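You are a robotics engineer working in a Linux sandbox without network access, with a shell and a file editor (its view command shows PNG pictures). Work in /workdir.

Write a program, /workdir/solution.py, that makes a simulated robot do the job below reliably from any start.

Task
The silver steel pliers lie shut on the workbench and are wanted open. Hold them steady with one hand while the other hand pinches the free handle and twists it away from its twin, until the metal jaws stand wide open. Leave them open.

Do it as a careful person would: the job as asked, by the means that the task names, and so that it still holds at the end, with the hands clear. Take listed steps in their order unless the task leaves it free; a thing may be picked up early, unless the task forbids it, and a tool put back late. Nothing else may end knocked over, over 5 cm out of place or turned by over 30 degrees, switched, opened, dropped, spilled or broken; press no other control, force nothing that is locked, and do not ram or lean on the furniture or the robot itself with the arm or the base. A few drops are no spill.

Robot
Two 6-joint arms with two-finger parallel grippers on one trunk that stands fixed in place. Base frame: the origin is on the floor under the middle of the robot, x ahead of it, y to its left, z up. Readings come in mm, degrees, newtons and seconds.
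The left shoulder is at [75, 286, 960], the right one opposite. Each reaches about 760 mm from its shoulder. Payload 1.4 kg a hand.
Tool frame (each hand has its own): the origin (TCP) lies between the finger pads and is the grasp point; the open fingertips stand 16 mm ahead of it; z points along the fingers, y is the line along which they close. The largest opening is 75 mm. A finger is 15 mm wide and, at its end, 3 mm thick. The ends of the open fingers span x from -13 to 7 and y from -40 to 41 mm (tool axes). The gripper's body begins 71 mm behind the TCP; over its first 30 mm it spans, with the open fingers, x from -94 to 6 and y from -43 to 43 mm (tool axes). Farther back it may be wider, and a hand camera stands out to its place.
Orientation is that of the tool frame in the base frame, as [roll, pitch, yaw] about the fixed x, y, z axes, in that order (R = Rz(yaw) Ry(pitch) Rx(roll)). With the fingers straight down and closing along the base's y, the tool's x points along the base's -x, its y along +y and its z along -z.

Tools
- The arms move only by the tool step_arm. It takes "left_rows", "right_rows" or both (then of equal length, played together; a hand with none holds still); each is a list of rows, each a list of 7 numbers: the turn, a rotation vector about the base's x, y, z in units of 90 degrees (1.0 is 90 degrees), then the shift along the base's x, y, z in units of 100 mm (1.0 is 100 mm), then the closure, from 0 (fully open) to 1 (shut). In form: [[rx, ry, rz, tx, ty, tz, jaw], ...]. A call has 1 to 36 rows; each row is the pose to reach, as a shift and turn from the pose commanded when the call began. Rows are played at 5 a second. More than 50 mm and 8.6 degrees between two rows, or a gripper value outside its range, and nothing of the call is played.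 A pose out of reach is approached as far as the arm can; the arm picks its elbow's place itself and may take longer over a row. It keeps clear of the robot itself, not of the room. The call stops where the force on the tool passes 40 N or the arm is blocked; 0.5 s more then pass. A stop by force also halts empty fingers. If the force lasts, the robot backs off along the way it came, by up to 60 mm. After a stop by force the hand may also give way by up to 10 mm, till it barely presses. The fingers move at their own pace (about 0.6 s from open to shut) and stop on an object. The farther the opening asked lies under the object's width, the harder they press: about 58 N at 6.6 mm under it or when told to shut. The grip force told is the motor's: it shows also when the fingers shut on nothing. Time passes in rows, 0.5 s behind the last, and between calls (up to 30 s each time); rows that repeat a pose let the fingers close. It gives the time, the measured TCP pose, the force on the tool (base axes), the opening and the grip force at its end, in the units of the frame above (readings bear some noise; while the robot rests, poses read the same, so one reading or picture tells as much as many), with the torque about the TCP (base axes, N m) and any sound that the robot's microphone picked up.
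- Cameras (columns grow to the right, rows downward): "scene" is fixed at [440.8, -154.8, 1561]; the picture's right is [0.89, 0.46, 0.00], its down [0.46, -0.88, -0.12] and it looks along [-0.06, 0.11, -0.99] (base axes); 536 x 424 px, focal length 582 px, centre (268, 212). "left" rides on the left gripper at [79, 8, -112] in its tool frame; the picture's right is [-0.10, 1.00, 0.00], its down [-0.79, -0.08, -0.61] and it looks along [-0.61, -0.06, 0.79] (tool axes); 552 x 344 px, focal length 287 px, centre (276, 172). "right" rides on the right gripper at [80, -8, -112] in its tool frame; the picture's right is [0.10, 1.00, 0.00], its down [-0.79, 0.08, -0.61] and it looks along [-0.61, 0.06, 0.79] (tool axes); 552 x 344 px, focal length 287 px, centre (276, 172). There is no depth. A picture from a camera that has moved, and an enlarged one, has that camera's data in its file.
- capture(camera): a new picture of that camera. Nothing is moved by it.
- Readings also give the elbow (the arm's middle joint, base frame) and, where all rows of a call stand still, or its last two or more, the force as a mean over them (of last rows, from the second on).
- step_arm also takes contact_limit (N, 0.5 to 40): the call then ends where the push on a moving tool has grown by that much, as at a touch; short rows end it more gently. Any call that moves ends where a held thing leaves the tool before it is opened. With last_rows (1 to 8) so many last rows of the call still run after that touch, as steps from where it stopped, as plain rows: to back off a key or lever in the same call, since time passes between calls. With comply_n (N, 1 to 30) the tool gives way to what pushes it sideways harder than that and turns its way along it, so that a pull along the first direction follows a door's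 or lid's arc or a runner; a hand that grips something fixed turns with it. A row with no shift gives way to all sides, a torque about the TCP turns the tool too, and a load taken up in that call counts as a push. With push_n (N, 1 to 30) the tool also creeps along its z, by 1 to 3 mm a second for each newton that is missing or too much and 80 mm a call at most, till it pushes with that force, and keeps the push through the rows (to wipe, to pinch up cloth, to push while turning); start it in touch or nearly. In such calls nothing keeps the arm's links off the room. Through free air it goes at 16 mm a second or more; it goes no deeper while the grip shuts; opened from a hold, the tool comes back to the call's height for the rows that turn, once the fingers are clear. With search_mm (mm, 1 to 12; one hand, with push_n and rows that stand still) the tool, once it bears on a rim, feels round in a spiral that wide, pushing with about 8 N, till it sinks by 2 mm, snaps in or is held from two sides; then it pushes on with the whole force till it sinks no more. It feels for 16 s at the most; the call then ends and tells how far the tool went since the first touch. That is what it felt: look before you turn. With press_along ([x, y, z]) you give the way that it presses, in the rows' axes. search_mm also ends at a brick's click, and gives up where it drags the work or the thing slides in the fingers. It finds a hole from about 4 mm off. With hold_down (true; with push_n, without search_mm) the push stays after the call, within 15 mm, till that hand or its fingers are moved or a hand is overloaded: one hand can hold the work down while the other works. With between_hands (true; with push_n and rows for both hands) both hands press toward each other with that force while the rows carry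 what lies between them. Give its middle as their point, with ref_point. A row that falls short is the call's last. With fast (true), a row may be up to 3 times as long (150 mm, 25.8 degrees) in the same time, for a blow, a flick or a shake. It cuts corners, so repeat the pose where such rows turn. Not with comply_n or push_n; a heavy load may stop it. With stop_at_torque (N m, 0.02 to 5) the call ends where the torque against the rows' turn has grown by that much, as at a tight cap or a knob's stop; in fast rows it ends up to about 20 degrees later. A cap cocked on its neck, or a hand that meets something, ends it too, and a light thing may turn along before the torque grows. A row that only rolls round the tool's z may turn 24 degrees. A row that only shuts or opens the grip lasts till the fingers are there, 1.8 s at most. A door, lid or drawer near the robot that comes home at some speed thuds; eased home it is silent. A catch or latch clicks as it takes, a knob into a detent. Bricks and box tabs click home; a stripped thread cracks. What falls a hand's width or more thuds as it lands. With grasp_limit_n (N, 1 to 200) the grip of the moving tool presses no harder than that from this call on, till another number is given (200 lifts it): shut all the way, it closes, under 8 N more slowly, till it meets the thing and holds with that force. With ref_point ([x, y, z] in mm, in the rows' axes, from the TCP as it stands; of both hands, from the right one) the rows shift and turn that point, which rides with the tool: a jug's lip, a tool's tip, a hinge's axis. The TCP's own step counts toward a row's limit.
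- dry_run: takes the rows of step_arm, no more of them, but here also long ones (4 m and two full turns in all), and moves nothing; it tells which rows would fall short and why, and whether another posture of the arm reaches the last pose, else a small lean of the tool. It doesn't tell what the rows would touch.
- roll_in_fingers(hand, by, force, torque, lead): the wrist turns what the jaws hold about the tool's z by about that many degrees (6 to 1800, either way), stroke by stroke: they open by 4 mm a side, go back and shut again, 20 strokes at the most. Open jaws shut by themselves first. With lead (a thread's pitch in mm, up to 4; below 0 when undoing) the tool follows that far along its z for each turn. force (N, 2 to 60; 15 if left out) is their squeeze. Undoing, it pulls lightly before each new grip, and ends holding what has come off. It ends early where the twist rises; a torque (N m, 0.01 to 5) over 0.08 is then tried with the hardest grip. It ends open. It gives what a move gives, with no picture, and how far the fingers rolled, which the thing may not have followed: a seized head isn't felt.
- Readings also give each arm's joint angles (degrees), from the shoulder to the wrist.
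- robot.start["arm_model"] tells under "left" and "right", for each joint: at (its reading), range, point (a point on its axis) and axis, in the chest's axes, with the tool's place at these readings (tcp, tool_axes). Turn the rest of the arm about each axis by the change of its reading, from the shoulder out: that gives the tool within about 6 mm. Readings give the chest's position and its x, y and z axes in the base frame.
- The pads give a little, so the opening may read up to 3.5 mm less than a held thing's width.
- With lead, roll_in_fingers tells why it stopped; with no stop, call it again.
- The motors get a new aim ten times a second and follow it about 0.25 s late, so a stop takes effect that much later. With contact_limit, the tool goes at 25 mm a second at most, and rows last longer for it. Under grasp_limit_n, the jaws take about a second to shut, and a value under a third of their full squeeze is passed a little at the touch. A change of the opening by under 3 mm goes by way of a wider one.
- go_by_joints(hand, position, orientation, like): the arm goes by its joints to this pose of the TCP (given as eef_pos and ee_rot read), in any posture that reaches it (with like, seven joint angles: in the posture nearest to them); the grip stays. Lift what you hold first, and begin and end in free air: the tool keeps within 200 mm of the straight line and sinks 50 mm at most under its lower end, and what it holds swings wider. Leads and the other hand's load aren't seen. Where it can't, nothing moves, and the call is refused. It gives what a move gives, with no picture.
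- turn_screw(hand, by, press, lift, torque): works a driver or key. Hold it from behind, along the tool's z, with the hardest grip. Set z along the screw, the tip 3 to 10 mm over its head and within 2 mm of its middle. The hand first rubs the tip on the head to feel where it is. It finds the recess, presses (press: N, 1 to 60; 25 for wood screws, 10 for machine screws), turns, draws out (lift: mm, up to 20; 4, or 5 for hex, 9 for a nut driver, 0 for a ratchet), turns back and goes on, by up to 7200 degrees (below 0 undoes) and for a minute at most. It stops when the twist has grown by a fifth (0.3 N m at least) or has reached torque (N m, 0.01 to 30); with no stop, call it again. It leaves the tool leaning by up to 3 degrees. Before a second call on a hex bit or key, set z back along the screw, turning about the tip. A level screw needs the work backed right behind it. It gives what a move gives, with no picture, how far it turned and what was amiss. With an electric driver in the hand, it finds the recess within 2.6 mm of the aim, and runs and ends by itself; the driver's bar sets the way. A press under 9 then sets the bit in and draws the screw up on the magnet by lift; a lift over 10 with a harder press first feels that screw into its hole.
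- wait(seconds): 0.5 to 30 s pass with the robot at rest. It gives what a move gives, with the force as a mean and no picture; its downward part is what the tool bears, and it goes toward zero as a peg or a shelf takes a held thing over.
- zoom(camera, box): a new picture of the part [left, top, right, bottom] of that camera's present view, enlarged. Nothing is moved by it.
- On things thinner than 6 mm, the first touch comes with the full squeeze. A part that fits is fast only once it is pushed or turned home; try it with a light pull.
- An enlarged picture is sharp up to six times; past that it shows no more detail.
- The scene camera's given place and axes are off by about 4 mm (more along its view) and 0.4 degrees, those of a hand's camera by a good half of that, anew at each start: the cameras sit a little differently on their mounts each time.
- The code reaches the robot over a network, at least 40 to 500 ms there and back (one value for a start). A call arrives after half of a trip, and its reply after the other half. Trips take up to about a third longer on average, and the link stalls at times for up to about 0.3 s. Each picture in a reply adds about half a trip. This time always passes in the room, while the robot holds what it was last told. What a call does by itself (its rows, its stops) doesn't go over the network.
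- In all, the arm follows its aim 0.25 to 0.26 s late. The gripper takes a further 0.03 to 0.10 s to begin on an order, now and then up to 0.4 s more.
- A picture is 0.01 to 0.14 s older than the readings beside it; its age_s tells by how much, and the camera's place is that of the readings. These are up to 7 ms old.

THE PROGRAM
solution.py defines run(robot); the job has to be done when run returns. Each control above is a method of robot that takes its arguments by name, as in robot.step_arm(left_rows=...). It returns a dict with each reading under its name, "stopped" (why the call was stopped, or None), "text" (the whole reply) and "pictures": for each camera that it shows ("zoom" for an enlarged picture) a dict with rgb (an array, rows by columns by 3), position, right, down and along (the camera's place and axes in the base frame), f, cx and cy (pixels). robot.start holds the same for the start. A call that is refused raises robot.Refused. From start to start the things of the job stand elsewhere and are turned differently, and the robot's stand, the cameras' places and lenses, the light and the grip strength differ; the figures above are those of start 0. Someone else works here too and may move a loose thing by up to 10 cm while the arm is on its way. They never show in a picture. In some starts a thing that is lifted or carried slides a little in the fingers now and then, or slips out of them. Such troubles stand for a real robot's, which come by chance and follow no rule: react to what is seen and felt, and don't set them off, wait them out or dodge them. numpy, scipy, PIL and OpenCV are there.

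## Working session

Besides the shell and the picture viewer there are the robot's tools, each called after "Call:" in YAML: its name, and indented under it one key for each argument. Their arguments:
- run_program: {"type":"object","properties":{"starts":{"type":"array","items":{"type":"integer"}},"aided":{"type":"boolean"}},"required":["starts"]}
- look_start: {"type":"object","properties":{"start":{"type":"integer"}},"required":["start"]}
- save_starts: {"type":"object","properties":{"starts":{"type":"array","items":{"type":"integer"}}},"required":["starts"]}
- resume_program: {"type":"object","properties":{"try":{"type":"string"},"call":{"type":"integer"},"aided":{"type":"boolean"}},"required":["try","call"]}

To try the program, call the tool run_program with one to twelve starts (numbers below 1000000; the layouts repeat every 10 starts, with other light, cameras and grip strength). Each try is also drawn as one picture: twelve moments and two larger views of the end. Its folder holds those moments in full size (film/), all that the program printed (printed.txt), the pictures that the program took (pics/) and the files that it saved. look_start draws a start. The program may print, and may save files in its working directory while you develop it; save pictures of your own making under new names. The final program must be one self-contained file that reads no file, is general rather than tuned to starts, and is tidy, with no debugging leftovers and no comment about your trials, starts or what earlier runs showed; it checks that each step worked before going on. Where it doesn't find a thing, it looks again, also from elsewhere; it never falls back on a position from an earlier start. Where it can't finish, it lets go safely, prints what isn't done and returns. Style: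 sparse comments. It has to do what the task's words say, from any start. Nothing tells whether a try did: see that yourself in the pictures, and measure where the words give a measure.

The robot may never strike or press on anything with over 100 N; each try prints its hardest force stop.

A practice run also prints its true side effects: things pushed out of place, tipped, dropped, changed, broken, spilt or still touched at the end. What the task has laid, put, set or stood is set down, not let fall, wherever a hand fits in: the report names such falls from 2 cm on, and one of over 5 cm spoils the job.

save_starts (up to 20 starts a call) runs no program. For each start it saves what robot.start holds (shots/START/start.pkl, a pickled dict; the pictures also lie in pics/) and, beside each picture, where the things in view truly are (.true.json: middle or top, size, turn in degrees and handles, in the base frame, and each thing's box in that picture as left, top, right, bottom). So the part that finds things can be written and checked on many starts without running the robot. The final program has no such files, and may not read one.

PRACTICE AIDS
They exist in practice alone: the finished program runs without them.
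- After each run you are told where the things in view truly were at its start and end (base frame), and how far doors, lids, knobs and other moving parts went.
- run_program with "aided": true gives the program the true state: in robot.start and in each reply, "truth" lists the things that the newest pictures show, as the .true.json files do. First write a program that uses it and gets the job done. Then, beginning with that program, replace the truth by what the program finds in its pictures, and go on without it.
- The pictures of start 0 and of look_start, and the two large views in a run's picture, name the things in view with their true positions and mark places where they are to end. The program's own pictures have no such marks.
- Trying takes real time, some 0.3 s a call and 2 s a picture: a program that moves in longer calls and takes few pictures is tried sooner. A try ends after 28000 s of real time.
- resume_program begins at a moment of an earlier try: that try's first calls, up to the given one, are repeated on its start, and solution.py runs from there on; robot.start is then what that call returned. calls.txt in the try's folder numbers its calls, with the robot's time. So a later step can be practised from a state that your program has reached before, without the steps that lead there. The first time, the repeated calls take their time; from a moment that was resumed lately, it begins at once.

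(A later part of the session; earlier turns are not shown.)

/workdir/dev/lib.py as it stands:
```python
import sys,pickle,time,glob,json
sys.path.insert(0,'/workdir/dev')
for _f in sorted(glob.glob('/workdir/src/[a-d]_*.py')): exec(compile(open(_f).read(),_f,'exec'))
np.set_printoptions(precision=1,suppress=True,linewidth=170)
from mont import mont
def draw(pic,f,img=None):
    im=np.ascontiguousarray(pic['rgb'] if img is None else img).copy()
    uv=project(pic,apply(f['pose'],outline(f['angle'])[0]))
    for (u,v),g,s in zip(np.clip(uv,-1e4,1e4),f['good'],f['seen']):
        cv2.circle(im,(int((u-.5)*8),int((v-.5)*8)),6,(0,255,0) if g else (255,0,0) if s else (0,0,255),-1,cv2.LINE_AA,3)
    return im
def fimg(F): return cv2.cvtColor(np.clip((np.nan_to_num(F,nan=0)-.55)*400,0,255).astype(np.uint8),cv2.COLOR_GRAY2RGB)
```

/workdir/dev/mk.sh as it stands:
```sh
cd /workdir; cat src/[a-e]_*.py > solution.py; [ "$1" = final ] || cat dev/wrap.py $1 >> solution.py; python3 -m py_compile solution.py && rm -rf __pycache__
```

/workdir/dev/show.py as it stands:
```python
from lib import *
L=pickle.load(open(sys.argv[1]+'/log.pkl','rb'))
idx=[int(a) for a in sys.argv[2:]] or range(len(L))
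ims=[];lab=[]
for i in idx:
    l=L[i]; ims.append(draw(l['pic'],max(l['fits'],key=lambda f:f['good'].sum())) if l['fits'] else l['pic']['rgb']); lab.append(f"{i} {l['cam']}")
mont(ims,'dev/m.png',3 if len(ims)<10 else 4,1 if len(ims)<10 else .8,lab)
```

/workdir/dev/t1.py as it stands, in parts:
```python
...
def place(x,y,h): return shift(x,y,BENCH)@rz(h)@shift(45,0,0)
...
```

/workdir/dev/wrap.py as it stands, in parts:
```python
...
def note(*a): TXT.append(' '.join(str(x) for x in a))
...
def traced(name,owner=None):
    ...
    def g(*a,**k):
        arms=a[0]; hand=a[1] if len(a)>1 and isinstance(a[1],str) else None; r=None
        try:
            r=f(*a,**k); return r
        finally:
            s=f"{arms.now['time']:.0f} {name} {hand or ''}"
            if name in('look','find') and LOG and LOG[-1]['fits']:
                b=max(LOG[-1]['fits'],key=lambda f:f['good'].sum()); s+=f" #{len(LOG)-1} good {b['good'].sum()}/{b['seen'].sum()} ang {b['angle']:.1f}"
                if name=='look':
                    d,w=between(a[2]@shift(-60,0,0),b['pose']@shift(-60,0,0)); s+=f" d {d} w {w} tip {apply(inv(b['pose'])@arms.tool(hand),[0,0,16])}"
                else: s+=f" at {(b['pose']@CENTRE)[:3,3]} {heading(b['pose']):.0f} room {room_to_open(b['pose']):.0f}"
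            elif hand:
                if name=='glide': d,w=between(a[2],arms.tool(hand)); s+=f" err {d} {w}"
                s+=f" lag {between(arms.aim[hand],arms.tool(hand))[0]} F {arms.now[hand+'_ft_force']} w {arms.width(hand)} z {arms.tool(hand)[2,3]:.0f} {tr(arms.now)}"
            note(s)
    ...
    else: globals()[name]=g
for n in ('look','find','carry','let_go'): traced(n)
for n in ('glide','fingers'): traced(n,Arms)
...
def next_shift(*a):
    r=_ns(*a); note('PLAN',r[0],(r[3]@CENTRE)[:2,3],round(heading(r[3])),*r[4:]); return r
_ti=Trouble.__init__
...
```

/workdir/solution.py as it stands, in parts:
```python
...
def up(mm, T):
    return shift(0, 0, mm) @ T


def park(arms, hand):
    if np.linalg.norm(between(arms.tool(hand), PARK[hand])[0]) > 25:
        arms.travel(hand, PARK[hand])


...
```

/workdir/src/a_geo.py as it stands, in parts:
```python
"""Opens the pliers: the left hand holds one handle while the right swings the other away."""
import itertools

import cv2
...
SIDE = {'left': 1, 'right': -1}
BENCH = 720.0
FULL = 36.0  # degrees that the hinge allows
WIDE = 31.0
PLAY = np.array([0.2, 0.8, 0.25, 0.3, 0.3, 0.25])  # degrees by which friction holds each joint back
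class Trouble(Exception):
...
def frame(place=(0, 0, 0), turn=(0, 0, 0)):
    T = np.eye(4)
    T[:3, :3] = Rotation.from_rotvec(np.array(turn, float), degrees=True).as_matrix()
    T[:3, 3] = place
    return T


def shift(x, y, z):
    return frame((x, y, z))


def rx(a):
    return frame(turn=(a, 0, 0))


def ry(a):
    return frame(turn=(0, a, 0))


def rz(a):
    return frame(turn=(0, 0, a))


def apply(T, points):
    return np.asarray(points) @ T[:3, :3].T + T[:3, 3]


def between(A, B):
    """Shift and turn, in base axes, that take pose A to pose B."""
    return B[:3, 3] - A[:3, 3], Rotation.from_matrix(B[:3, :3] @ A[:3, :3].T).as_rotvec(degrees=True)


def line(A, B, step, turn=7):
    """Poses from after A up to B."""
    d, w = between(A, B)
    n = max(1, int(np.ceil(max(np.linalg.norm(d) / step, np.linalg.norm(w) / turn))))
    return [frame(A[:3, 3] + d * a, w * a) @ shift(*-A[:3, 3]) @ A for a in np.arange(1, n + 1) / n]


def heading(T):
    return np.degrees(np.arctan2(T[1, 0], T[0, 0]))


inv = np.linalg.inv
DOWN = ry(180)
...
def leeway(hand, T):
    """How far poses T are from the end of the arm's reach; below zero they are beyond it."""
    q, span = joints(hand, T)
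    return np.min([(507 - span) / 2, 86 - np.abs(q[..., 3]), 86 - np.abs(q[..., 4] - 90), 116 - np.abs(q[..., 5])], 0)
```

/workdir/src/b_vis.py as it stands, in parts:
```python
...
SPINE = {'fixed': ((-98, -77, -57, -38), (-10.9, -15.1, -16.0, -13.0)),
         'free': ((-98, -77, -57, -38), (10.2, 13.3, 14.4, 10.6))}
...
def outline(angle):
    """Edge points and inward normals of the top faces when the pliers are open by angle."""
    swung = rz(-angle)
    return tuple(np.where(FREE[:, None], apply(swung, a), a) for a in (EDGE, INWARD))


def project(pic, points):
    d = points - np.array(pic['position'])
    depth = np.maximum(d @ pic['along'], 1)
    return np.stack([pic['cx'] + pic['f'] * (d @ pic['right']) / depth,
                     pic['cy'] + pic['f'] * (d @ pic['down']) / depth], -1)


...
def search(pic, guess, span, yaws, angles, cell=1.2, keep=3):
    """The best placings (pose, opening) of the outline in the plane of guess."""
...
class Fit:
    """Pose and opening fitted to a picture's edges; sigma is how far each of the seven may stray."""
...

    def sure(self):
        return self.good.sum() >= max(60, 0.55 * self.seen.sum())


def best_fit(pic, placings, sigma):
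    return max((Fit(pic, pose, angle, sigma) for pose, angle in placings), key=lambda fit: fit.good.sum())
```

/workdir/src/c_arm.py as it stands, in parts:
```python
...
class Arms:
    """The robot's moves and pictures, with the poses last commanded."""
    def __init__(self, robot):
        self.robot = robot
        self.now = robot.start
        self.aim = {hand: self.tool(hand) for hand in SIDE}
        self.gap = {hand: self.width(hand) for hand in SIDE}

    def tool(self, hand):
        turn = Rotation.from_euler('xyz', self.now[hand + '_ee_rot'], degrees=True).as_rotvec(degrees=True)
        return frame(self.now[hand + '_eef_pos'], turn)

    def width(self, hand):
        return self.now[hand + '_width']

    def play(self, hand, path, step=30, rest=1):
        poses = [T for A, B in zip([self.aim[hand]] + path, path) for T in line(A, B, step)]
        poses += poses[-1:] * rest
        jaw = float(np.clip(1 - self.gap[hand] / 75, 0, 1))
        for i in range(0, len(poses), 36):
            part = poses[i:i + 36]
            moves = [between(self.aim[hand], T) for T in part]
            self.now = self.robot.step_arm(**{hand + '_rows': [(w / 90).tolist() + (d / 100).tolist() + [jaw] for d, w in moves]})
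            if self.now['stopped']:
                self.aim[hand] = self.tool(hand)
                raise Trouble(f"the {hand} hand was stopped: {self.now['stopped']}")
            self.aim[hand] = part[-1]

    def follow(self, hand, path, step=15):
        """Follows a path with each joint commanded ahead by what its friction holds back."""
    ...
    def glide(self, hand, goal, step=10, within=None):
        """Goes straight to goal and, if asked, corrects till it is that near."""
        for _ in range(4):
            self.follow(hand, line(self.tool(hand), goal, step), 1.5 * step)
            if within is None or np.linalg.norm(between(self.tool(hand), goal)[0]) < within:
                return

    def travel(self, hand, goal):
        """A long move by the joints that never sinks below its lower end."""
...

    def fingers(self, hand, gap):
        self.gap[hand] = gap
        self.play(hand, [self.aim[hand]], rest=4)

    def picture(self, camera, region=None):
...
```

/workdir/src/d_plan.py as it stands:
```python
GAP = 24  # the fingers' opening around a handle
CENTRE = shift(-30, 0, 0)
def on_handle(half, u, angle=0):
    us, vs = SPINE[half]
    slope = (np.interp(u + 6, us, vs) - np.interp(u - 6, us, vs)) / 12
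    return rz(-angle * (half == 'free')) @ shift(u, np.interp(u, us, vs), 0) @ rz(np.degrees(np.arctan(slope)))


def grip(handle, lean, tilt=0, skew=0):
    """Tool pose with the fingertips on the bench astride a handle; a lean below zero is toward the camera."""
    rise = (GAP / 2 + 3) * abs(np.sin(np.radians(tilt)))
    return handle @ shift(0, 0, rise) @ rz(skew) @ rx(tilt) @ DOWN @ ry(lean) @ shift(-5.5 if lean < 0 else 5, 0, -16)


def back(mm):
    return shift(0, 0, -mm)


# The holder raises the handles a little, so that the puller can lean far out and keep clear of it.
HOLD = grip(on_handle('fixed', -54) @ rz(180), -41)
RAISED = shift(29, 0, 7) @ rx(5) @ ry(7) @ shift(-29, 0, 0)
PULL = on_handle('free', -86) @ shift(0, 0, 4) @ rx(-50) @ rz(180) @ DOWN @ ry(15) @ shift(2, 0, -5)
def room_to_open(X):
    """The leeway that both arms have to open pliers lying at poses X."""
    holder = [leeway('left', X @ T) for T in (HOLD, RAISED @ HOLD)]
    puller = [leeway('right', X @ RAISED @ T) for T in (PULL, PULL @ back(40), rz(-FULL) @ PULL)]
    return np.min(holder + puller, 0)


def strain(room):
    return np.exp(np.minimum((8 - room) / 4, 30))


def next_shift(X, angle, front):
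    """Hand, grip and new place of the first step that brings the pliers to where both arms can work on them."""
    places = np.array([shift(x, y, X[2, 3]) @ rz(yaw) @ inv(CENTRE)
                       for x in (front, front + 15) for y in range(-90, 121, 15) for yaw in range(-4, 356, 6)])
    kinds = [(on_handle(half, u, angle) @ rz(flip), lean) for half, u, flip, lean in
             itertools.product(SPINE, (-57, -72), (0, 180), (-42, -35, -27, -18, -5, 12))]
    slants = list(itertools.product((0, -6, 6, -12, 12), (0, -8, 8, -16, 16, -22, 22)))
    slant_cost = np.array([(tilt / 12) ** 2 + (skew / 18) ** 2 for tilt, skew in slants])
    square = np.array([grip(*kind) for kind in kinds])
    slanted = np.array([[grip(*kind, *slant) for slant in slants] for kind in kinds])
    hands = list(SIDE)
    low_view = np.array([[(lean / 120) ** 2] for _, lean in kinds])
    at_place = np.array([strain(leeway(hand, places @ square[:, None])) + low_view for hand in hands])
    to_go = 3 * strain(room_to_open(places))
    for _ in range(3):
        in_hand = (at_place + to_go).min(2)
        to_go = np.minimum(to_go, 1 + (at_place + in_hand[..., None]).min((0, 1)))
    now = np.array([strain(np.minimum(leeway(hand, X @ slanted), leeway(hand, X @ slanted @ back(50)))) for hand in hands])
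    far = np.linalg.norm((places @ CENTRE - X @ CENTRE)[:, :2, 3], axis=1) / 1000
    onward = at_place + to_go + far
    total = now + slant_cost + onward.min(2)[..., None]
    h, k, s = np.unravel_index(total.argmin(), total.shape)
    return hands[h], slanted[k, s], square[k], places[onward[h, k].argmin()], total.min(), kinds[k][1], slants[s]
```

```bash
cd /workdir; python3 - <<'E'
import re
s=open('src/d_plan.py').read()
i=s.index('def next_shift')
s=s[:i]+'''def next_shift(X, angle, front, failures):
    """The first step of the cheapest way to bring the pliers to where both arms can work on them.

    Gives the choice (hand, kind of grip), the grip as the fingers come down and once they are shut, and the new place.
    """
    places = np.array([shift(x, y, BENCH) @ rz(yaw) @ inv(CENTRE)
                       for x in (front, front + 15) for y in range(-90, 121, 15) for yaw in range(2, 360, 6)])
    kinds = [(on_handle(half, u, angle) @ rz(flip), lean) for half, u, flip, lean in
             itertools.product(SPINE, (-54, -67, -80), (0, 180), (-42, -35, -27, -18, -5, 12))]
    slants = list(itertools.product((0, -6, 6, -12, 12, -18, 18), (0, -8, 8, -16, 16, -23, 23, -30, 30)))
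    square = np.array([grip(*kind) for kind in kinds])
    slanted = np.array([[grip(*kind, *slant) for slant in slants] for kind in kinds])
    low_view = np.array([[(lean / 120) ** 2] for _, lean in kinds])
    at_place = np.array([strain(leeway(hand, places @ square[:, None])) + low_view for hand in SIDE])
    to_go = 3 * strain(room_to_open(places) - 3)
    for _ in range(3):
        in_hand = (at_place + to_go).min(2)
        to_go = np.minimum(to_go, 1 + (at_place + in_hand[..., None]).min((0, 1)))
    onward = at_place + to_go + np.linalg.norm((places @ CENTRE - X @ CENTRE)[:, :2, 3], axis=1) / 1000
    picks = X @ slanted
    outlying = np.maximum(np.abs((picks @ shift(80, 0, -112))[..., 1, 3]) - 220, 0) / 40
    total = np.array([strain(np.minimum(leeway(hand, picks), leeway(hand, picks @ back(50)))) for hand in SIDE])
    total += outlying + [(tilt / 12) ** 2 + (skew / 18) ** 2 for tilt, skew in slants] + onward.min(2)[..., None]
    for hand, k in failures:
        total[list(SIDE).index(hand), k] += 1
    h, k, s = np.unravel_index(total.argmin(), total.shape)
    if total[h, k, s] > 50:
        raise Trouble('the pliers are out of reach')
    return (list(SIDE)[h], k), slanted[k, s], square[k], places[onward[h, k].argmin()]


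'''
s=s.replace("HOLD = grip(on_handle('fixed', -54) @ rz(180), -41)","HOLD = grip(on_handle('fixed', -54) @ rz(177), -41)")
s=s.replace("def back(mm):\n    return shift(0, 0, -mm)\n","def back(mm):\n    return shift(0, 0, -mm)\n\n\ndef up(mm, T):\n    return shift(0, 0, mm) @ T\n")
open('src/d_plan.py','w').write(s)

s=open('src/c_arm.py').read()
s=s.replace("""        self.gap = {hand: self.width(hand) for hand in SIDE}
""","""        self.gap = {hand: self.width(hand) for hand in SIDE}
        self.adrift = set()  # hands whose commanded pose is only known roughly
""")
s=s.replace("""                self.aim[hand] = self.tool(hand)
                raise""","""                self.aim[hand] = self.tool(hand)
                self.adrift.add(hand)
                raise""")
s=s.replace("""    def fingers(self""","""    def park(self, hand):
        goal = shift(250, 330 * SIDE[hand], 1000) @ DOWN
        if np.linalg.norm(between(self.tool(hand), goal)[0]) > 25:
            self.travel(hand, goal)
        if hand in self.adrift:
            self.now = self.robot.go_by_joints(hand=hand, position=goal[:3, 3].tolist(), orientation=[180, 0, 180],
                                               like=self.now[hand + '_joint angles'])
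            self.aim[hand] = goal
            self.adrift.remove(hand)

    def fingers(self""")
open('src/c_arm.py','w').write(s)

s=open('src/b_vis.py').read()
s=s.replace("""    def sure(self):
        return self.good.sum() >= max(60, 0.55 * self.seen.sum())""","""    def sure(self, least):
        return self.good.sum() >= max(least, 0.65 * self.seen.sum())""")
open('src/b_vis.py','w').write(s)
s=open('src/a_geo.py').read()
s=s.replace("WIDE = 31.0","WIDE = 33.0").replace("import itertools\n","import contextlib\nimport itertools\n")
s=s.replace('''def line(A, B''','''def moved(T, d, w):
    return frame(T[:3, 3] + d, w) @ shift(*-T[:3, 3]) @ T


def line(A, B''').replace("[frame(A[:3, 3] + d * a, w * a) @ shift(*-A[:3, 3]) @ A for a in","[moved(A, d * a, w * a) for a in")
open('src/a_geo.py','w').write(s)
E
cat > src/e_job.py <<'E'
def survey(arms, camera):
    """Searches the whole bench in one camera's view; gives the pliers' pose and opening, or None."""
    sigma = [5, 5, 0.01, 0.3, 0.3, 5, 5] if camera == 'scene' else [10, 10, 12, 3, 3, 5, 5]
    pic = arms.picture(camera)
    rough = best_fit(pic, search(pic, shift(560, 0, BENCH), 330, range(0, 360, 4), (0, 9, 18, 27, 35), cell=2, keep=6), sigma)
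    size = np.array(pic['steel'].shape[::-1])
    uv = project(pic, apply(rough.pose, outline(rough.angle)[0]))
    half = size * np.clip((np.ptp(uv, axis=0) / size).max() * 0.7, 0.1, 0.5)
    middle = np.clip((uv.min(0) + uv.max(0)) / 2, half, size - half)
    fit = Fit(arms.picture(camera, np.r_[middle - half, middle + half].astype(int).tolist()), rough.pose, rough.angle, sigma)
    if fit.sure(140):
        x, y = (fit.pose @ CENTRE)[:2, 3]
        return shift(x, y, BENCH) @ rz(heading(fit.pose)) @ inv(CENTRE), fit.angle


def find(arms):
    found = survey(arms, 'scene')
    for hand, y in (('left', 70), ('right', -70), ('left', 180), ('right', -180)):
        if not found:
            arms.travel(hand, shift(480, y, 880) @ DOWN)
            found = survey(arms, hand) or survey(arms, 'scene')
            arms.park(hand)
    if not found:
        raise Trouble('the pliers are not in sight')
    return found


def look(arms, hand, X, angle, wide=False, loose=1.5):
    """The pliers as a hand's camera shows them; this takes up the arm's own errors."""
    pic = arms.picture(hand)
    if wide:
        placings = [p for dz in (-14, 0, 14) for p in search(pic, up(dz, X), 45, range(-12, 13, 3), [angle], keep=2)]
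    else:
        placings = [(X, angle)] + search(pic, X, 12, range(-4, 5, 2), [angle], keep=2)
    fit = best_fit(pic, placings, [10, 10, 12, 4, 4, 4, loose])
    if not fit.sure(45):
        raise Trouble(f'the {hand} hand does not see the pliers where they were')
    return fit


def approach(arms, hand, X, angle, G):
    """Brings the open fingers by sight to just short of grip G, and gives the pliers' pose as seen."""
    arms.gap[hand] = GAP
    arms.travel(hand, X @ G @ back(120) @ ry(8))
    X = look(arms, hand, X, angle, wide=True).pose
    for short, within in ((55, None), (22, 2.5)):
        arms.glide(hand, X @ G @ back(short), 15, within)
        X = look(arms, hand, X, angle).pose
    return X


def holds(arms, hand):
    return arms.gap[hand] == 0 and 3 < arms.width(hand) < 13


def check_hold(arms, hand):
    if not holds(arms, hand):
        raise Trouble(f'the {hand} hand has no hold of the handle')


def pinch(arms, hand, X, angle, G):
    """Pinches a handle that lies on the bench, and gives the pliers' pose as seen."""
    X = approach(arms, hand, X, angle, G)
    goal = X @ G
    for _ in range(2):
        if arms.tool(hand)[2, 3] > goal[2, 3] - 1:
            arms.glide(hand, up(-1.5, goal), 5)
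    if arms.tool(hand)[2, 3] > goal[2, 3] + 5.5:
        raise Trouble(f'the {hand} fingers did not get down beside the handle')
    arms.fingers(hand, 0)
    check_hold(arms, hand)
    return X


def withdraw(arms, hand, floor=None):
    """Lowers what the hand holds to the tool height floor, lets go and leaves the way the fingers point."""
    with contextlib.suppress(Trouble):
        if floor is not None and holds(arms, hand):
            arms.glide(hand, up(floor - arms.tool(hand)[2, 3], arms.tool(hand)), 3)
    with contextlib.suppress(Trouble):
        arms.fingers(hand, GAP)
    with contextlib.suppress(Trouble):
        if arms.tool(hand)[2, 3] < BENCH + 90:
            arms.glide(hand, arms.tool(hand) @ back(30))
            arms.play(hand, [up(30, arms.aim[hand]) @ back(65)])
    arms.park(hand)


def carry(arms, hand, goal):
    """Carries the pliers just clear of the bench, turning them the way that the wrist allows."""
    start = arms.tool(hand)
    d, yaw = between(start, goal)[0], heading(goal @ inv(start))
    paths = []
    for turn in (yaw, yaw - np.copysign(360, yaw)):
        tilt = between(start, moved(goal, 0, (0, 0, -turn)))[1]
        steps = np.linspace(0, 1, int(max(abs(turn) / 5, np.linalg.norm(d) / 15)) + 2)
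        paths.append([up(12, moved(moved(start, 0, a * tilt), a * d, (0, 0, a * turn))) for a in steps])
    arms.follow(hand, [up(6, start)] + max(paths, key=lambda path: leeway(hand, np.array(path)).min()), 25)
    check_hold(arms, hand)


def bring_nearer(arms, X, angle, hand, slanted, square, place):
    floor = None
    try:
        seen = pinch(arms, hand, X, angle, slanted)
        floor = arms.tool(hand)[2, 3]
        goal = moved(place @ square, *between(X @ slanted, seen @ slanted))
        goal[2, 3] += floor - (seen @ slanted)[2, 3]
        carry(arms, hand, goal)
        floor = goal[2, 3] - 3
    finally:
        withdraw(arms, hand, floor)


def pull(arms, X, angle):
    """The right hand pinches the free handle of the held pliers and swings it about the pivot."""
    G = rz(-angle) @ PULL
    try:
        X = approach(arms, 'right', X, angle, G)
        arms.glide('right', X @ G, 5, within=2)
        arms.fingers('right', 0)
        for _ in range(3):
            check_hold(arms, 'left')
            check_hold(arms, 'right')
            start, rest = arms.tool('right'), FULL + 0.5 - angle
            arms.follow('right', [X @ rz(-a) @ inv(X) @ start for a in np.linspace(0, rest, int(rest / 3) + 2)[1:]], 8)
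            fit = look(arms, 'right', X, FULL - 2, loose=6)
            X, angle = fit.pose, fit.angle
            if angle > FULL - 1.5:
                break
    finally:
        withdraw(arms, 'right')


def hold_and_open(arms, X, angle):
    floor = None
    try:
        seen = pinch(arms, 'left', X, angle, HOLD)
        lying = arms.tool('left') @ inv(HOLD)
        floor = arms.tool('left')[2, 3] - 1
        arms.glide('left', lying @ RAISED @ HOLD, 4, within=3)
        check_hold(arms, 'left')
        pull(arms, X @ inv(seen) @ arms.tool('left') @ inv(HOLD), angle)
        # The free handle stays off the bench till the fingers open, lest it be dragged shut.
        arms.glide('left', lying @ shift(0, 0, 6) @ rx(4) @ HOLD, 4)
    finally:
        withdraw(arms, 'left', floor)


def run(robot):
    arms = Arms(robot)
    front, failures, problem = None, [], 'the jaws did not stay open'
    for attempt in range(MOST_STEPS + 1):
        choice = None
        try:
            for hand in SIDE:
                arms.park(hand)
            X, angle = find(arms)
            if angle > WIDE:
                print(f'The pliers lie open by {angle:.0f} degrees.')
                return
            if attempt == MOST_STEPS:
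                break
            # The pliers go no nearer to the bench's front edge than the arms' reach demands.
            front = front or np.clip((X @ CENTRE)[0, 3], 520, 565)
            if room_to_open(X) > 10:
                hold_and_open(arms, X, angle)
            else:
                choice, *step = next_shift(X, angle, front, failures)
                bring_nearer(arms, X, angle, choice[0], *step)
        except (Trouble, robot.Refused) as trouble:
            problem = str(trouble)
            if choice:
                failures.append(choice)
    print(f'Not done: the pliers are not seen to be wide open ({problem}).')
E
sed -i 's/^WIDE = 33.0/WIDE = 33.0\nMOST_STEPS = 12/' src/a_geo.py
python3 - <<'E'
s=open('/workdir/dev/wrap.py').read()
s=s.replace("name in('look','find')","name in('look','survey')").replace("('look','find','carry','let_go')","('look','survey','carry','withdraw')")
s=s.replace("note('PLAN',r[0],(r[3]@CENTRE)[:2,3],round(heading(r[3])),*r[4:])","note('PLAN',r[0],(r[3]@CENTRE)[:2,3],round(heading(r[3])),'slant',between(r[2],r[1])[1],'lean',np.degrees(np.arccos(-r[2][2,2])).round(),'room',leeway(r[0][0],a[0]@r[1]).round(),leeway(r[0][0],r[3]@r[2]).round())")
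open('/workdir/dev/wrap.py','w').write(s)
E
cat > dev/t2.py <<'E'
from lib import *
L=[(527,-61,62),(653,66,-60),(537,-196,-124),(499,43,-141),(565,-54,36),(616,-166,-7),(478,26,72),(511,12,-117),(461,184,143),(644,-98,28)]
for x,y,h in L:
    X=shift(x,y,720)@rz(h); front=np.clip((X@CENTRE)[0,3],520,565); out=f'{x,y,h} room {room_to_open(X):.0f}'
    t=time.time()
    for i in range(5):
        if room_to_open(X)>10: break
        (hand,k),G,S,P=next_shift(X,0,front,[])
        out+=f' | {hand[0]} lean {np.degrees(np.arccos(-S[2,2])):.0f} {between(S,G)[1]} m{leeway(hand,X@G):.0f},{leeway(hand,P@S):.0f} -> {(P@CENTRE)[:2,3]} {heading(P):.0f}'
        X=P
    print(out,f'room {room_to_open(X):.0f} t{time.time()-t:.1f}')
E
python3 dev/t2.py; sh dev/mk.sh
```

```text
(527, -61, 62) room -63 | r lean 5 [0. 0. 0.] m22,10 -> [520. -60.] 128 room 22 t0.6
(653, 66, -60) room -211 | l lean 42 [0. 0. 0.] m26,26 -> [565.  45.] 14 | r lean 42 [0. 0. 0.] m24,14 -> [565.  60.] 86 | l lean 42 [-0. -0.  8.] m21,23 -> [565.  15.] 128 room 19 t1.7
(537, -196, -124) room -117 | r lean 42 [0. 0. 0.] m53,13 -> [553.8 -15. ] -166 | l lean 42 [0. 0. 0.] m14,19 -> [553.8  15. ] 128 room 23 t1.1
(499, 43, -141) room -132 | l lean 35 [0. 0. 0.] m27,26 -> [522.3  30. ] 134 room 27 t0.6
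(565, -54, 36) room -81 | r lean 42 [0. 0. 0.] m69,27 -> [540.7  15. ] 92 | l lean 42 [0. 0. 0.] m20,30 -> [540.7   0. ] 128 room 24 t1.1
(616, -166, -7) room -152 | r lean 42 [0. 0. 0.] m56,14 -> [565.  60.] 86 | l lean 42 [-0. -0.  8.] m21,23 -> [565.  15.] 128 room 19 t1.2
(478, 26, 72) room -63 | l lean 35 [0. 0. 0.] m30,25 -> [520.   0.] 134 room 29 t0.6
(511, 12, -117) room -146 | l lean 42 [-0. -0. -8.] m22,26 -> [524.6  15. ] 134 room 28 t0.6
(461, 184, 143) room 3 | l lean 35 [0. 0. 0.] m77,29 -> [520.  15.] 134 room 28 t0.6
(644, -98, 28) room -132 | r lean 42 [0. 0. 0.] m49,14 -> [565.  60.] 86 | l lean 42 [-0. -0.  8.] m21,23 -> [565.  15.] 128 room 19 t1.1
```

Call:
run_program:
  starts: [0,1,2,3,4,5,6,7,9]
  aided: true

```text
start 0: the program ran to its end; ended at 457 s after 211 calls; force stops 0; side effects: none; picture: runs/010_start0/film.png
truly, at the start (base frame, mm): steel pliers middle [516.0, -96.0, 724.0], turned -81.0 degrees; pliers handle middle [509.0, -85.0, 725.0], turned to 0.0 degrees (shut 0.0, open 36.0); extension cord middle [482.0, 282.0, 673.0]
truly, at the end (base frame, mm): steel pliers middle [546.0, -53.0, 724.0], turned -26.0 degrees; pliers handle middle [516.0, -53.0, 725.0], turned to 34.9 degrees (shut 0.0, open 36.0); extension cord middle [482.0, 282.0, 673.0]
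truly, parts that move: pliers handle turns from 0 (shut) to 36 (open) degrees: 0 at the start, -1 to 36 on the way, 34.9 at the end; right box flap turns from 0 (shut) to 212 (open) degrees: 212 at the start, 212 to 212 on the way, 212 at the end
The pliers lie open by 35 degrees.

start 1: the program ran to its end; ended at 233 s after 134 calls; force stops 0; side effects: none; picture: runs/010_start1/film.png
truly, at the start (base frame, mm): steel pliers middle [630.0, 94.0, 724.0], turned 157.0 degrees; pliers handle middle [642.0, 94.0, 725.0], turned to 0.0 degrees (shut 0.0, open 36.0); extension cord middle [582.0, 282.0, 673.0]
truly, at the end (base frame, mm): steel pliers middle [568.0, 22.0, 724.0], turned -26.0 degrees; pliers handle middle [537.0, 22.0, 725.0], turned to 35.9 degrees (shut 0.0, open 36.0)
truly, parts that move: pliers handle turns from 0 (shut) to 36 (open) degrees: 0 at the start, -1 to 36 on the way, 35.9 at the end; left box flap turns from 0 (shut) to 204 (open) degrees: 204 at the start, 204 to 204 on the way, 204 at the end; right box flap turns from 0 (shut) to 212 (open) degrees: 212 at the start, 212 to 212 on the way, 212 at the end
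The pliers lie open by 36 degrees.

start 2: the program ran to its end; ended at 155 s after 82 calls; force stops 0; side effects: none; picture: runs/010_start2/film.png
truly, at the start (base frame, mm): steel pliers middle [552.0, -163.0, 724.0], turned 93.0 degrees; pliers handle middle [557.0, -174.0, 725.0], turned to 0.0 degrees (shut 0.0, open 36.0); extension cord middle [482.0, 232.0, 673.0]; three-way socket block middle [687.0, 73.0, 730.0], turned -171.0 degrees; orange tester screwdriver middle [680.0, -49.0, 726.0], turned -12.0 degrees; plug cover middle [683.0, 170.0, 731.0], turned 48.0 degrees; brass pin middle [693.0, 148.0, 726.0], turned 48.0 degrees; lead plug middle [683.0, 170.0, 724.0], turned 48.0 degrees; white plug middle [722.0, -71.0, 740.0], turned 161.0 degrees; white plug middle [741.0, 97.0, 756.0], turned -161.0 degrees; white plug middle [739.0, 89.0, 731.0], turned -178.0 degrees; white plug middle [762.0, 70.0, 766.0], turned 109.0 degrees; white plug middle [728.0, -109.0, 733.0], turned -151.0 degrees
truly, at the end (base frame, mm): steel pliers middle [559.0, 21.0, 724.0], turned -15.0 degrees; pliers handle middle [529.0, 15.0, 725.0], turned to 35.8 degrees (shut 0.0, open 36.0); extension cord middle [482.0, 232.0, 673.0]
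truly, parts that move: pliers handle turns from 0 (shut) to 36 (open) degrees: 0 at the start, 0 to 36 on the way, 35.8 at the end; right box flap turns from 0 (shut) to 212 (open) degrees: 212 at the start, 212 to 212 on the way, 212 at the end
The pliers lie open by 36 degrees.

start 3: the program ran to its end; ended at 113 s after 64 calls; force stops 0; side effects: none; picture: runs/010_start3/film.png
truly, at the start (base frame, mm): steel pliers middle [523.0, 70.0, 724.0], turned 76.0 degrees; pliers handle middle [525.0, 58.0, 725.0], turned to 0.0 degrees (shut 0.0, open 36.0); extension cord middle [532.0, 282.0, 673.0]
truly, at the end (base frame, mm): steel pliers middle [521.0, -3.0, 724.0], turned -12.0 degrees; pliers handle middle [491.0, -10.0, 725.0], turned to 35.8 degrees (shut 0.0, open 36.0); extension cord middle [532.0, 282.0, 673.0]
truly, parts that move: pliers handle turns from 0 (shut) to 36 (open) degrees: 0 at the start, -0.4 to 36 on the way, 35.8 at the end; right box flap turns from 0 (shut) to 212 (open) degrees: 212 at the start, 212 to 212 on the way, 212 at the end
The pliers lie open by 36 degrees.

start 4: the program ran to its end; ended at 141 s after 74 calls; force stops 0; side effects: none; picture: runs/010_start4/film.png
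truly, at the start (base frame, mm): steel pliers middle [540.0, -80.0, 724.0], turned -107.0 degrees; pliers handle middle [538.0, -68.0, 725.0], turned to 0.0 degrees (shut 0.0, open 36.0); extension cord middle [532.0, 282.0, 673.0]
truly, at the end (base frame, mm): steel pliers middle [541.0, 1.0, 724.0], turned -14.0 degrees; pliers handle middle [510.0, -4.0, 725.0], turned to 35.9 degrees (shut 0.0, open 36.0); extension cord middle [532.0, 282.0, 673.0]
truly, parts that move: pliers handle turns from 0 (shut) to 36 (open) degrees: 0 at the start, -0.9 to 35.9 on the way, 35.9 at the end; right box flap turns from 0 (shut) to 212 (open) degrees: 212 at the start, 212 to 212 on the way, 212 at the end
The pliers lie open by 36 degrees.

start 5: the program ran to its end; ended at 159 s after 76 calls; force stops 0; side effects: none; picture: runs/010_start5/film.png
truly, at the start (base frame, mm): steel pliers middle [580.0, -168.0, 724.0], turned -150.0 degrees; pliers handle middle [587.0, -158.0, 725.0], turned to 0.0 degrees (shut 0.0, open 36.0); extension cord middle [532.0, 232.0, 673.0]
truly, at the end (base frame, mm): steel pliers middle [569.0, 16.0, 724.0], turned -11.0 degrees; pliers handle middle [539.0, 9.0, 725.0], turned to 35.9 degrees (shut 0.0, open 36.0); extension cord middle [532.0, 232.0, 673.0]
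truly, parts that move: pliers handle turns from 0 (shut) to 36 (open) degrees: 0 at the start, -1 to 36 on the way, 35.9 at the end; right box flap turns from 0 (shut) to 212 (open) degrees: 212 at the start, 212 to 212 on the way, 212 at the end
The pliers lie open by 36 degrees.

start 6: the program ran to its end; ended at 367 s after 170 calls; force stops 0; side effects: none; picture: runs/010_start6/film.png
truly, at the start (base frame, mm): steel pliers middle [473.0, -10.0, 724.0], turned -71.0 degrees; pliers handle middle [465.0, -1.0, 725.0], turned to 0.0 degrees (shut 0.0, open 36.0); extension cord middle [482.0, 232.0, 673.0]; orange tester screwdriver middle [680.0, -49.0, 726.0], turned -12.0 degrees; plug cover middle [683.0, 170.0, 731.0], turned 48.0 degrees; three-way socket block middle [687.0, 73.0, 730.0], turned -171.0 degrees; lead plug middle [683.0, 170.0, 724.0], turned 48.0 degrees; brass pin middle [693.0, 148.0, 726.0], turned 48.0 degrees; white plug middle [722.0, -71.0, 740.0], turned 161.0 degrees; white plug middle [728.0, -109.0, 733.0], turned -151.0 degrees; white plug middle [747.0, -150.0, 737.0], turned 85.0 degrees
truly, at the end (base frame, mm): steel pliers middle [518.0, -16.0, 724.0], turned 4.0 degrees; pliers handle middle [491.0, -31.0, 725.0], turned to 35.9 degrees (shut 0.0, open 36.0); extension cord middle [482.0, 232.0, 673.0]
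truly, parts that move: pliers handle turns from 0 (shut) to 36 (open) degrees: 0 at the start, -0.9 to 36 on the way, 35.9 at the end; right box flap turns from 0 (shut) to 212 (open) degrees: 212 at the start, 212 to 212 on the way, 212 at the end
The pliers lie open by 36 degrees.

start 7: the program ran to its end; ended at 285 s after 135 calls; force stops 0; side effects: none; picture: runs/010_start7/film.png
truly, at the start (base frame, mm): steel pliers middle [522.0, 47.0, 724.0], turned 100.0 degrees; pliers handle middle [528.0, 36.0, 725.0], turned to 0.0 degrees (shut 0.0, open 36.0); extension cord middle [532.0, 332.0, 673.0]; orange tester screwdriver middle [730.0, 51.0, 726.0], turned -12.0 degrees
truly, at the end (base frame, mm): steel pliers middle [537.0, -29.0, 724.0], turned -29.0 degrees; pliers handle middle [506.0, -27.0, 725.0], turned to 35.9 degrees (shut 0.0, open 36.0); extension cord middle [532.0, 332.0, 673.0]
truly, parts that move: pliers handle turns from 0 (shut) to 36 (open) degrees: 0 at the start, -1 to 36 on the way, 35.9 at the end; right box flap turns from 0 (shut) to 212 (open) degrees: 212 at the start, 212 to 212 on the way, 212 at the end
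The pliers lie open by 36 degrees.

start 9: the program ran to its end; ended at 142 s after 79 calls; force stops 0; side effects: none; picture: runs/010_start9/film.png
truly, at the start (base frame, mm): steel pliers middle [615.0, -120.0, 724.0], turned -115.0 degrees; pliers handle middle [616.0, -108.0, 725.0], turned to 0.0 degrees (shut 0.0, open 36.0); extension cord middle [582.0, 282.0, 673.0]
truly, at the end (base frame, mm): steel pliers middle [571.0, 19.0, 724.0], turned -15.0 degrees; pliers handle middle [541.0, 14.0, 725.0], turned to 35.9 degrees (shut 0.0, open 36.0)
truly, parts that move: pliers handle turns from 0 (shut) to 36 (open) degrees: 0 at the start, -1 to 36 on the way, 35.9 at the end; right box flap turns from 0 (shut) to 212 (open) degrees: 212 at the start, 212 to 212 on the way, 212 at the end
The pliers lie open by 36 degrees.
```

```bash
cd /workdir; for s in 0 1 2 3 4 5 6 7 9; do echo "== $s"; grep -E "PLAN|TROUBLE|survey" runs/010_start$s/trace.txt | cut -c1-130; done
```

```text
== 0
6 survey scene #1 good 217/217 ang -0.1 at [513.6 -81.8 720. ] 62 room -64
PLAN ('right', np.int64(52)) [520. -60.] 128 slant [0. 0. 0.] lean 5.0 room 20.0 10.0
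46 survey scene #6 good 217/217 ang -0.8 at [512.4 -57.7 720. ] 129 room 26
TROUBLE the right hand does not see the pliers where they were
113 survey scene #14 good 217/217 ang -1.1 at [516.5 -48.8 720. ] 127 room 26
TROUBLE the right hand does not see the pliers where they were
179 survey scene #22 good 217/217 ang -0.2 at [521.8 -44.8 720. ] 125 room 24
TROUBLE the right hand has no hold of the handle
253 survey scene #30 good 217/217 ang -1.0 at [530.8 -47.4 720. ] 125 room 20
TROUBLE the right hand does not see the pliers where they were
305 survey scene #36 good 217/217 ang -0.6 at [532.9 -47.3 720. ] 122 room 18
TROUBLE the right hand does not see the pliers where they were
379 survey scene #45 good 215/217 ang 24.5 at [539.  -47.3 720. ] 119 room 14
453 survey scene #54 good 213/217 ang 34.7 at [538.6 -44.6 720. ] 117 room 14
== 1
6 survey scene #1 good 216/217 ang 0.1 at [643.2  87.5 720. ] -60 room -212
PLAN ('left', np.int64(0)) [565.  45.] 14 slant [0. 0. 0.] lean 42.0 room 22.0 26.0
36 survey scene #6 good 189/217 ang 0.1 at [562.8  49.2 720. ] 17 room -93
PLAN ('right', np.int64(36)) [565.  60.] 86 slant [0. 0. 0.] lean 42.0 room 26.0 14.0
65 survey scene #11 good 216/217 ang -0.9 at [554.8  56.4 720. ] 81 room -41
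PLAN ('left', np.int64(66)) [565.  15.] 128 slant [0. 0. 0.] lean 42.0 room 16.0 18.0
96 survey scene #16 good 216/217 ang 0.2 at [563.2  15.4 720. ] 131 room 15
TROUBLE the right hand does not see the pliers where they were
162 survey scene #26 good 215/217 ang 25.3 at [565.2  16.4 720. ] 124 room 19
231 survey scene #37 good 212/217 ang 36.0 at [563.9  20.4 720. ] 117 room 12
== 2
6 survey scene #1 good 217/217 ang 0.2 at [ 565.1 -172.2  720. ] -124 room -123
PLAN ('right', np.int64(42)) [565.   0.] -178 slant [ 0. -0. -8.] lean 42.0 room 50.0 18.0
40 survey scene #6 good 217/217 ang 1.0 at [564.2   1.6 720. ] -174 room -94
PLAN ('left', np.int64(42)) [565.  15.] 128 slant [0. 0. 0.] lean 42.0 room 16.0 24.0
77 survey scene #11 good 217/217 ang 1.8 at [562.3  18.1 720. ] 129 room 17
152 survey scene #22 good 214/217 ang 36.0 at [561.5  22.2 720. ] 129 room 19
== 3
6 survey scene #1 good 217/217 ang -0.0 at [530.3  67.5 720. ] -141 room -137
PLAN ('left', np.int64(18)) [530.3   0. ] 134 slant [0. 0. 0.] lean 42.0 room 31.0 29.0
40 survey scene #6 good 217/217 ang 0.2 at [525.6   1.8 720. ] 132 room 28
110 survey scene #17 good 217/217 ang 35.7 at [521.    3.6 720. ] 131 room 26
== 4
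6 survey scene #1 good 217/217 ang 0.1 at [541.8 -75.1 720.1] 36 room -82
PLAN ('right', np.int64(36)) [541.8  30. ] 92 slant [0. 0. 0.] lean 42.0 room 69.0 24.0
39 survey scene #6 good 217/217 ang -0.4 at [535.4  26.6 720. ] 88 room -29
PLAN ('left', np.int64(54)) [541.8   0. ] 128 slant [0. 0. 0.] lean 42.0 room 23.0 29.0
72 survey scene #11 good 215/217 ang -0.5 at [535.9  -1.3 720. ] 126 room 23
138 survey scene #20 good 212/217 ang 35.9 at [533.2  -0.7 720. ] 128 room 24
== 5
6 survey scene #1 good 217/217 ang 0.3 at [ 590.2 -164.5  720.1] -6 room -153
PLAN ('right', np.int64(36)) [565.  60.] 86 slant [0. 0. 0.] lean 42.0 room 55.0 14.0
44 survey scene #6 good 215/217 ang -0.7 at [560.4  55.7 720.1] 85 room -33
PLAN ('left', np.int64(66)) [565.  15.] 128 slant [0. 0. 0.] lean 42.0 room 16.0 18.0
80 survey scene #11 good 214/217 ang 0.4 at [562.8  12.1 720. ] 129 room 18
156 survey scene #22 good 211/217 ang 36.3 at [563.2  16.8 720. ] 132 room 12
== 6
6 survey scene #1 good 214/217 ang 0.3 at [475.9  -2.6 720. ] 72 room -63
PLAN ('left', np.int64(55)) [520.   0.] 134 slant [0. 0. 0.] lean 35.0 room 27.0 25.0
TROUBLE the left fingers did not get down beside the handle
35 survey scene #6 good 212/217 ang 0.3 at [475.9  -2.6 720. ] 72 room -63
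PLAN ('left', np.int64(54)) [520. -15.] 134 slant [0. 0. 0.] lean 42.0 room 31.0 35.0
76 survey scene #11 good 214/217 ang 1.3 at [516.  -15.9 719.9] 134 room 31
TROUBLE the right hand does not see the pliers where they were
127 survey scene #17 good 214/217 ang 1.0 at [513.2 -19.2 719.9] 138 room 30
TROUBLE the right hand does not see the pliers where they were
180 survey scene #23 good 214/217 ang -0.6 at [512.3 -21.6 719.9] 141 room 23
TROUBLE the right hand does not see the pliers where they were
232 survey scene #29 good 215/217 ang 0.6 at [514.4 -21.9 719.9] 143 room 19
TROUBLE the right hand does not see the pliers where they were
285 survey scene #35 good 215/217 ang 0.5 at [514.3 -20.7 719.9] 146 room 13
364 survey scene #46 good 211/217 ang 36.3 at [517.  -18.  719.9] 147 room 9
== 7
6 survey scene #1 good 215/217 ang -0.1 at [525.8  27.9 720.1] -117 room -144
PLAN ('right', np.int64(54)) [525.8 -45. ] 134 slant [0. 0. 0.] lean 42.0 room 17.0 20.0
46 survey scene #6 good 215/217 ang -1.1 at [521.4 -42.9 720. ] 134 room 27
TROUBLE the right hand does not see the pliers where they were
124 survey scene #15 good 214/217 ang 25.7 at [523.1 -44.1 720. ] 127 room 24
TROUBLE the right hand does not see the pliers where they were
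199 survey scene #25 good 214/217 ang 28.1 at [527.7 -45.5 720. ] 121 room 20
281 survey scene #36 good 215/217 ang 35.6 at [529.8 -36.3 720. ] 113 room 12
== 9
5 survey scene #1 good 217/217 ang -0.1 at [ 612.2 -115.5  720. ] 28 room -130
PLAN ('right', np.int64(36)) [565.  60.] 86 slant [0. 0. 0.] lean 42.0 room 52.0 14.0
42 survey scene #6 good 156/156 ang -1.1 at [561.4  56.5 720. ] 82 room -38
PLAN ('left', np.int64(54)) [565.  15.] 128 slant [-0. -0.  8.] lean 42.0 room 20.0 23.0
76 survey scene #11 good 217/217 ang 0.5 at [557.6  13.1 720. ] 129 room 20
140 survey scene #22 good 214/217 ang 35.6 at [557.   15.8 720. ] 128 room 23
```

```bash
cd /workdir; grep -E "right|TROUBLE" runs/010_start0/trace.txt | grep -vE "withdraw" | sed -n 14,75p | sed 's/lag.*F/F/' | cut -c1-170; python3 dev/show.py runs/010_start0 10 11 12 18 19 20 26 27 28 34 42 43
```

```text
78 look right #10 good 67/67 ang 0.2 d [ 25.1  17.9 -10.5] w [ 4.1 -2.4 -7.2] tip [-136.1  107.9   91.8]
81 glide right err [1.6 1.4 0.8] [ 0.3 -0.1 -0.4] F [0.9, -1.2, 2.5] w 23.6 z 773 TRUE [521.0, -58.0, 738.0] yaw -17.0 tilt 9 z [726.0, 749.0] open -0.3
81 look right #11 good 57/57 ang -0.2 d [-2.3 -9.7  9.3] w [ 1.7 -1.4  0.3] tip [-92.3  31.8  25.7]
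86 glide right err [-1.  -0.1 -0.9] [ 0.1  0.5 -0. ] F [-0.3, -0.8, -1.9] w 23.6 z 758 TRUE [526.0, -54.0, 738.0] yaw -16.0 tilt 9 z [727.0, 750.0] open -0.3
TROUBLE the right hand does not see the pliers where they were
86 look right #12 good 33/33 ang -0.8 d [11.8  1.3  4.5] w [2.6 1.3 5.5] tip [-79.   32.8   7.9]
89 fingers right F [-0.1, -1.8, -1.5] w 23.6 z 758 TRUE [526.0, -53.0, 739.0] yaw -16.0 tilt 9 z [727.0, 750.0] open -0.3
91 glide right err [-0.4  0.6 -0.5] [-0.2 -0.4 -0.4] F [3.0, 0.7, -3.0] w 23.6 z 776 TRUE [526.0, -54.0, 739.0] yaw -16.0 tilt 9 z [727.0, 750.0] open -0.3
143 look right #18 good 60/74 ang 0.4 d [23.3  9.3 -7.9] w [  3.4  -6.1 -10.1] tip [-139.9   93.    90.7]
147 glide right err [-0.7  0.1 -0.8] [0.2 0.1 0.1] F [0.0, -0.8, 2.4] w 23.6 z 774 TRUE [523.0, -53.0, 738.0] yaw -18.0 tilt 10 z [726.0, 750.0] open 1.8
147 look right #19 good 60/60 ang 0.4 d [ 3.7 -4.5  7.6] w [ 2.1 -1.3  0.5] tip [-93.   42.6  26.6]
151 glide right err [-1.4  0.5 -1.1] [0.1 0.4 0.4] F [-5.6, -1.3, 3.6] w 23.6 z 758 TRUE [530.0, -47.0, 739.0] yaw -17.0 tilt 9 z [727.0, 751.0] open 1.9
TROUBLE the right hand does not see the pliers where they were
151 look right #20 good 38/39 ang -1.0 d [6.6 0.3 5.4] w [2.6 0.6 4.2] tip [-81.6  27.6   7.3]
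154 fingers right F [-4.6, -0.8, 4.4] w 23.6 z 759 TRUE [530.0, -47.0, 739.0] yaw -17.0 tilt 9 z [727.0, 751.0] open 1.9
156 glide right err [ 0.3 -0.1 -1.3] [-0.3 -0.1 -0.1] F [5.6, 2.2, -5.1] w 23.6 z 776 TRUE [530.0, -47.0, 739.0] yaw -17.0 tilt 9 z [727.0, 751.0] open 4.0
207 look right #26 good 66/66 ang 1.2 d [ 24.1  14.5 -11.4] w [ 4.5 -3.7 -7.2] tip [-135.   103.3   95.3]
211 glide right err [-0.2 -0.7 -1.6] [-0.   0.1 -0.1] F [3.4, -0.9, -0.3] w 23.6 z 770 TRUE [528.0, -50.0, 737.0] yaw -20.0 tilt 9 z [725.0, 748.0] open 0.7
211 look right #27 good 56/57 ang 1.0 d [ 1.2 -8.6  9.1] w [ 3.2 -0.1  3.7] tip [-88.1  41.4  24.5]
216 glide right err [-0.9  0.1 -0.4] [0.2 0.2 0. ] F [5.4, -0.8, -2.2] w 23.6 z 756 TRUE [535.0, -41.0, 736.0] yaw -19.0 tilt 9 z [725.0, 747.0] open 0.8
216 look right #28 good 47/47 ang -0.6 d [7.3 3.8 3.7] w [2.8 0.3 4.8] tip [-84.   30.8   9.4]
224 glide right err [-6.4 -4.9  7. ] [3.1 2.1 1.3] F [-6.2, -7.8, 11.7] w 23.3 z 752 TRUE [548.0, -32.0, 739.0] yaw -16.0 tilt 8 z [727.0, 751.0] open 0.7
226 fingers right F [-3.6, -1.8, 6.5] w 0.0 z 744 TRUE [539.0, -41.0, 739.0] yaw -18.0 tilt 9 z [727.0, 751.0] open 5.1
TROUBLE the right hand has no hold of the handle
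228 fingers right F [-2.7, -2.6, 5.8] w 23.4 z 753 TRUE [548.0, -36.0, 747.0] yaw -14.0 tilt 20 z [722.0, 771.0] open 3.8
231 glide right err [-3.2 -0.5 -4.7] [-0.4  0.6  0.3] F [5.0, 0.8, -4.6] w 24.0 z 764 TRUE [538.0, -48.0, 747.0] yaw -16.0 tilt 21 z [722.0, 772.0] open 3.8
TROUBLE the right hand does not see the pliers where they were
282 look right #34 good 49/93 ang -2.1 d [ -0.7 -24.2  22.6] w [  5.6  -5.1 -11.9] tip [-114.6   56.5   63.9]
285 fingers right F [-3.9, -0.8, 0.6] w 24.0 z 840 TRUE [538.0, -54.0, 740.0] yaw -22.0 tilt 10 z [728.0, 752.0] open 4.6
336 look right #40 good 64/67 ang 1.0 d [15.8  6.3  1.6] w [ 1.4 -2.2 -9.3] tip [-137.1   94.6   73.3]
339 glide right err [-0.1  0.4 -0.4] [ 0.1  0.4 -0.4] F [0.7, -1.4, 2.8] w 24.0 z 792 TRUE [540.0, -54.0, 741.0] yaw -23.0 tilt 10 z [729.0, 753.0] open 1.0
339 look right #41 good 56/56 ang 0.9 d [-7.2 -4.2  7.9] w [3.8 0.7 4.4] tip [-93.8  35.6  27.1]
341 glide right err [-0.8  0.4 -1.3] [-0.3  0.2  0.1] F [-3.7, 0.1, 1.7] w 24.0 z 773 TRUE [540.0, -54.0, 741.0] yaw -23.0 tilt 10 z [729.0, 753.0] open 1.0
341 look right #42 good 49/49 ang -0.5 d [-3.  -5.4  2. ] w [3.4 0.5 2.8] tip [-82.7  15.7   9.8]
345 glide right err [-1.4 -0.6 -0.2] [-0.   0.7  0.2] F [-4.0, 0.2, -0.3] w 24.0 z 760 TRUE [543.0, -52.0, 742.0] yaw -23.0 tilt 11 z [730.0, 754.0] open 1.0
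347 fingers right F [1.0, 0.9, 0.1] w 8.2 z 761 TRUE [543.0, -52.0, 742.0] yaw -23.0 tilt 11 z [730.0, 754.0] open 2.7
TROUBLE the right hand does not see the pliers where they were
351 look right #43 good 39/41 ang 36.3 d [ 6.  10.9  4.1] w [-0.2  0.4  2.5] tip [-64.7  59.2  -1.3]
354 fingers right F [2.0, 0.3, -2.9] w 24.2 z 765 TRUE [543.0, -51.0, 742.0] yaw -24.0 tilt 11 z [731.0, 754.0] open 36.0
356 glide right err [-0.6 -0.6 -1.9] [-0.2 -0.  -0.3] F [2.6, 1.1, -2.7] w 24.2 z 781 TRUE [543.0, -51.0, 742.0] yaw -24.0 tilt 11 z [731.0, 754.0] open 36.0
412 look right #49 good 61/61 ang 24.3 d [-3.5  0.6 21.2] w [ 4.3  0.7 -4.9] tip [-84.5 123.5  58.7]
415 glide right err [-0.7  0.2 -1.7] [ 0.2 -0.1 -0.1] F [-1.7, -1.3, 2.5] w 24.2 z 805 TRUE [547.0, -53.0, 739.0] yaw -25.0 tilt 9 z [728.0, 750.0] open 24.7
415 look right #50 good 68/68 ang 23.9 d [-4.7  1.   2.8] w [ 0.8  0.1 -0.5] tip [-75.5  77.1  27.8]
417 glide right err [ 0.5 -0.4 -1.6] [-0.2  0.1  0.1] F [-1.9, -1.8, 2.5] w 24.2 z 786 TRUE [547.0, -53.0, 739.0] yaw -25.0 tilt 9 z [728.0, 750.0] open 24.7
417 look right #51 good 73/73 ang 24.1 d [-0.8 -0.7 -1.1] w [-0.   0.2  0.1] tip [-71.9  53.8  10.5]
420 glide right err [1.6 0.1 0.6] [ 0.3 -0.4 -0.2] F [-2.5, -2.0, 3.0] w 24.2 z 773 TRUE [548.0, -53.0, 739.0] yaw -25.0 tilt 9 z [728.0, 750.0] open 24.6
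422 fingers right F [-2.6, -0.7, 3.5] w 9.6 z 772 TRUE [548.0, -53.0, 739.0] yaw -25.0 tilt 9 z [729.0, 750.0] open 23.3
424 look right #52 good 60/60 ang 35.1 d [ 4.6 -1.7 -1.1] w [-0.1 -0.4  0.9] tip [-58.4  52.6  -0.1]
427 fingers right F [2.9, 1.4, -2.6] w 23.6 z 772 TRUE [547.0, -53.0, 740.0] yaw -25.0 tilt 9 z [729.0, 751.0] open 35.0
428 glide right err [0.8 0.6 0.5] [ 0.1 -0.1 -0.1] F [1.5, 0.3, -2.6] w 23.6 z 792 TRUE [547.0, -54.0, 740.0] yaw -25.0 tilt 9 z [729.0, 751.0] open 35.0
```

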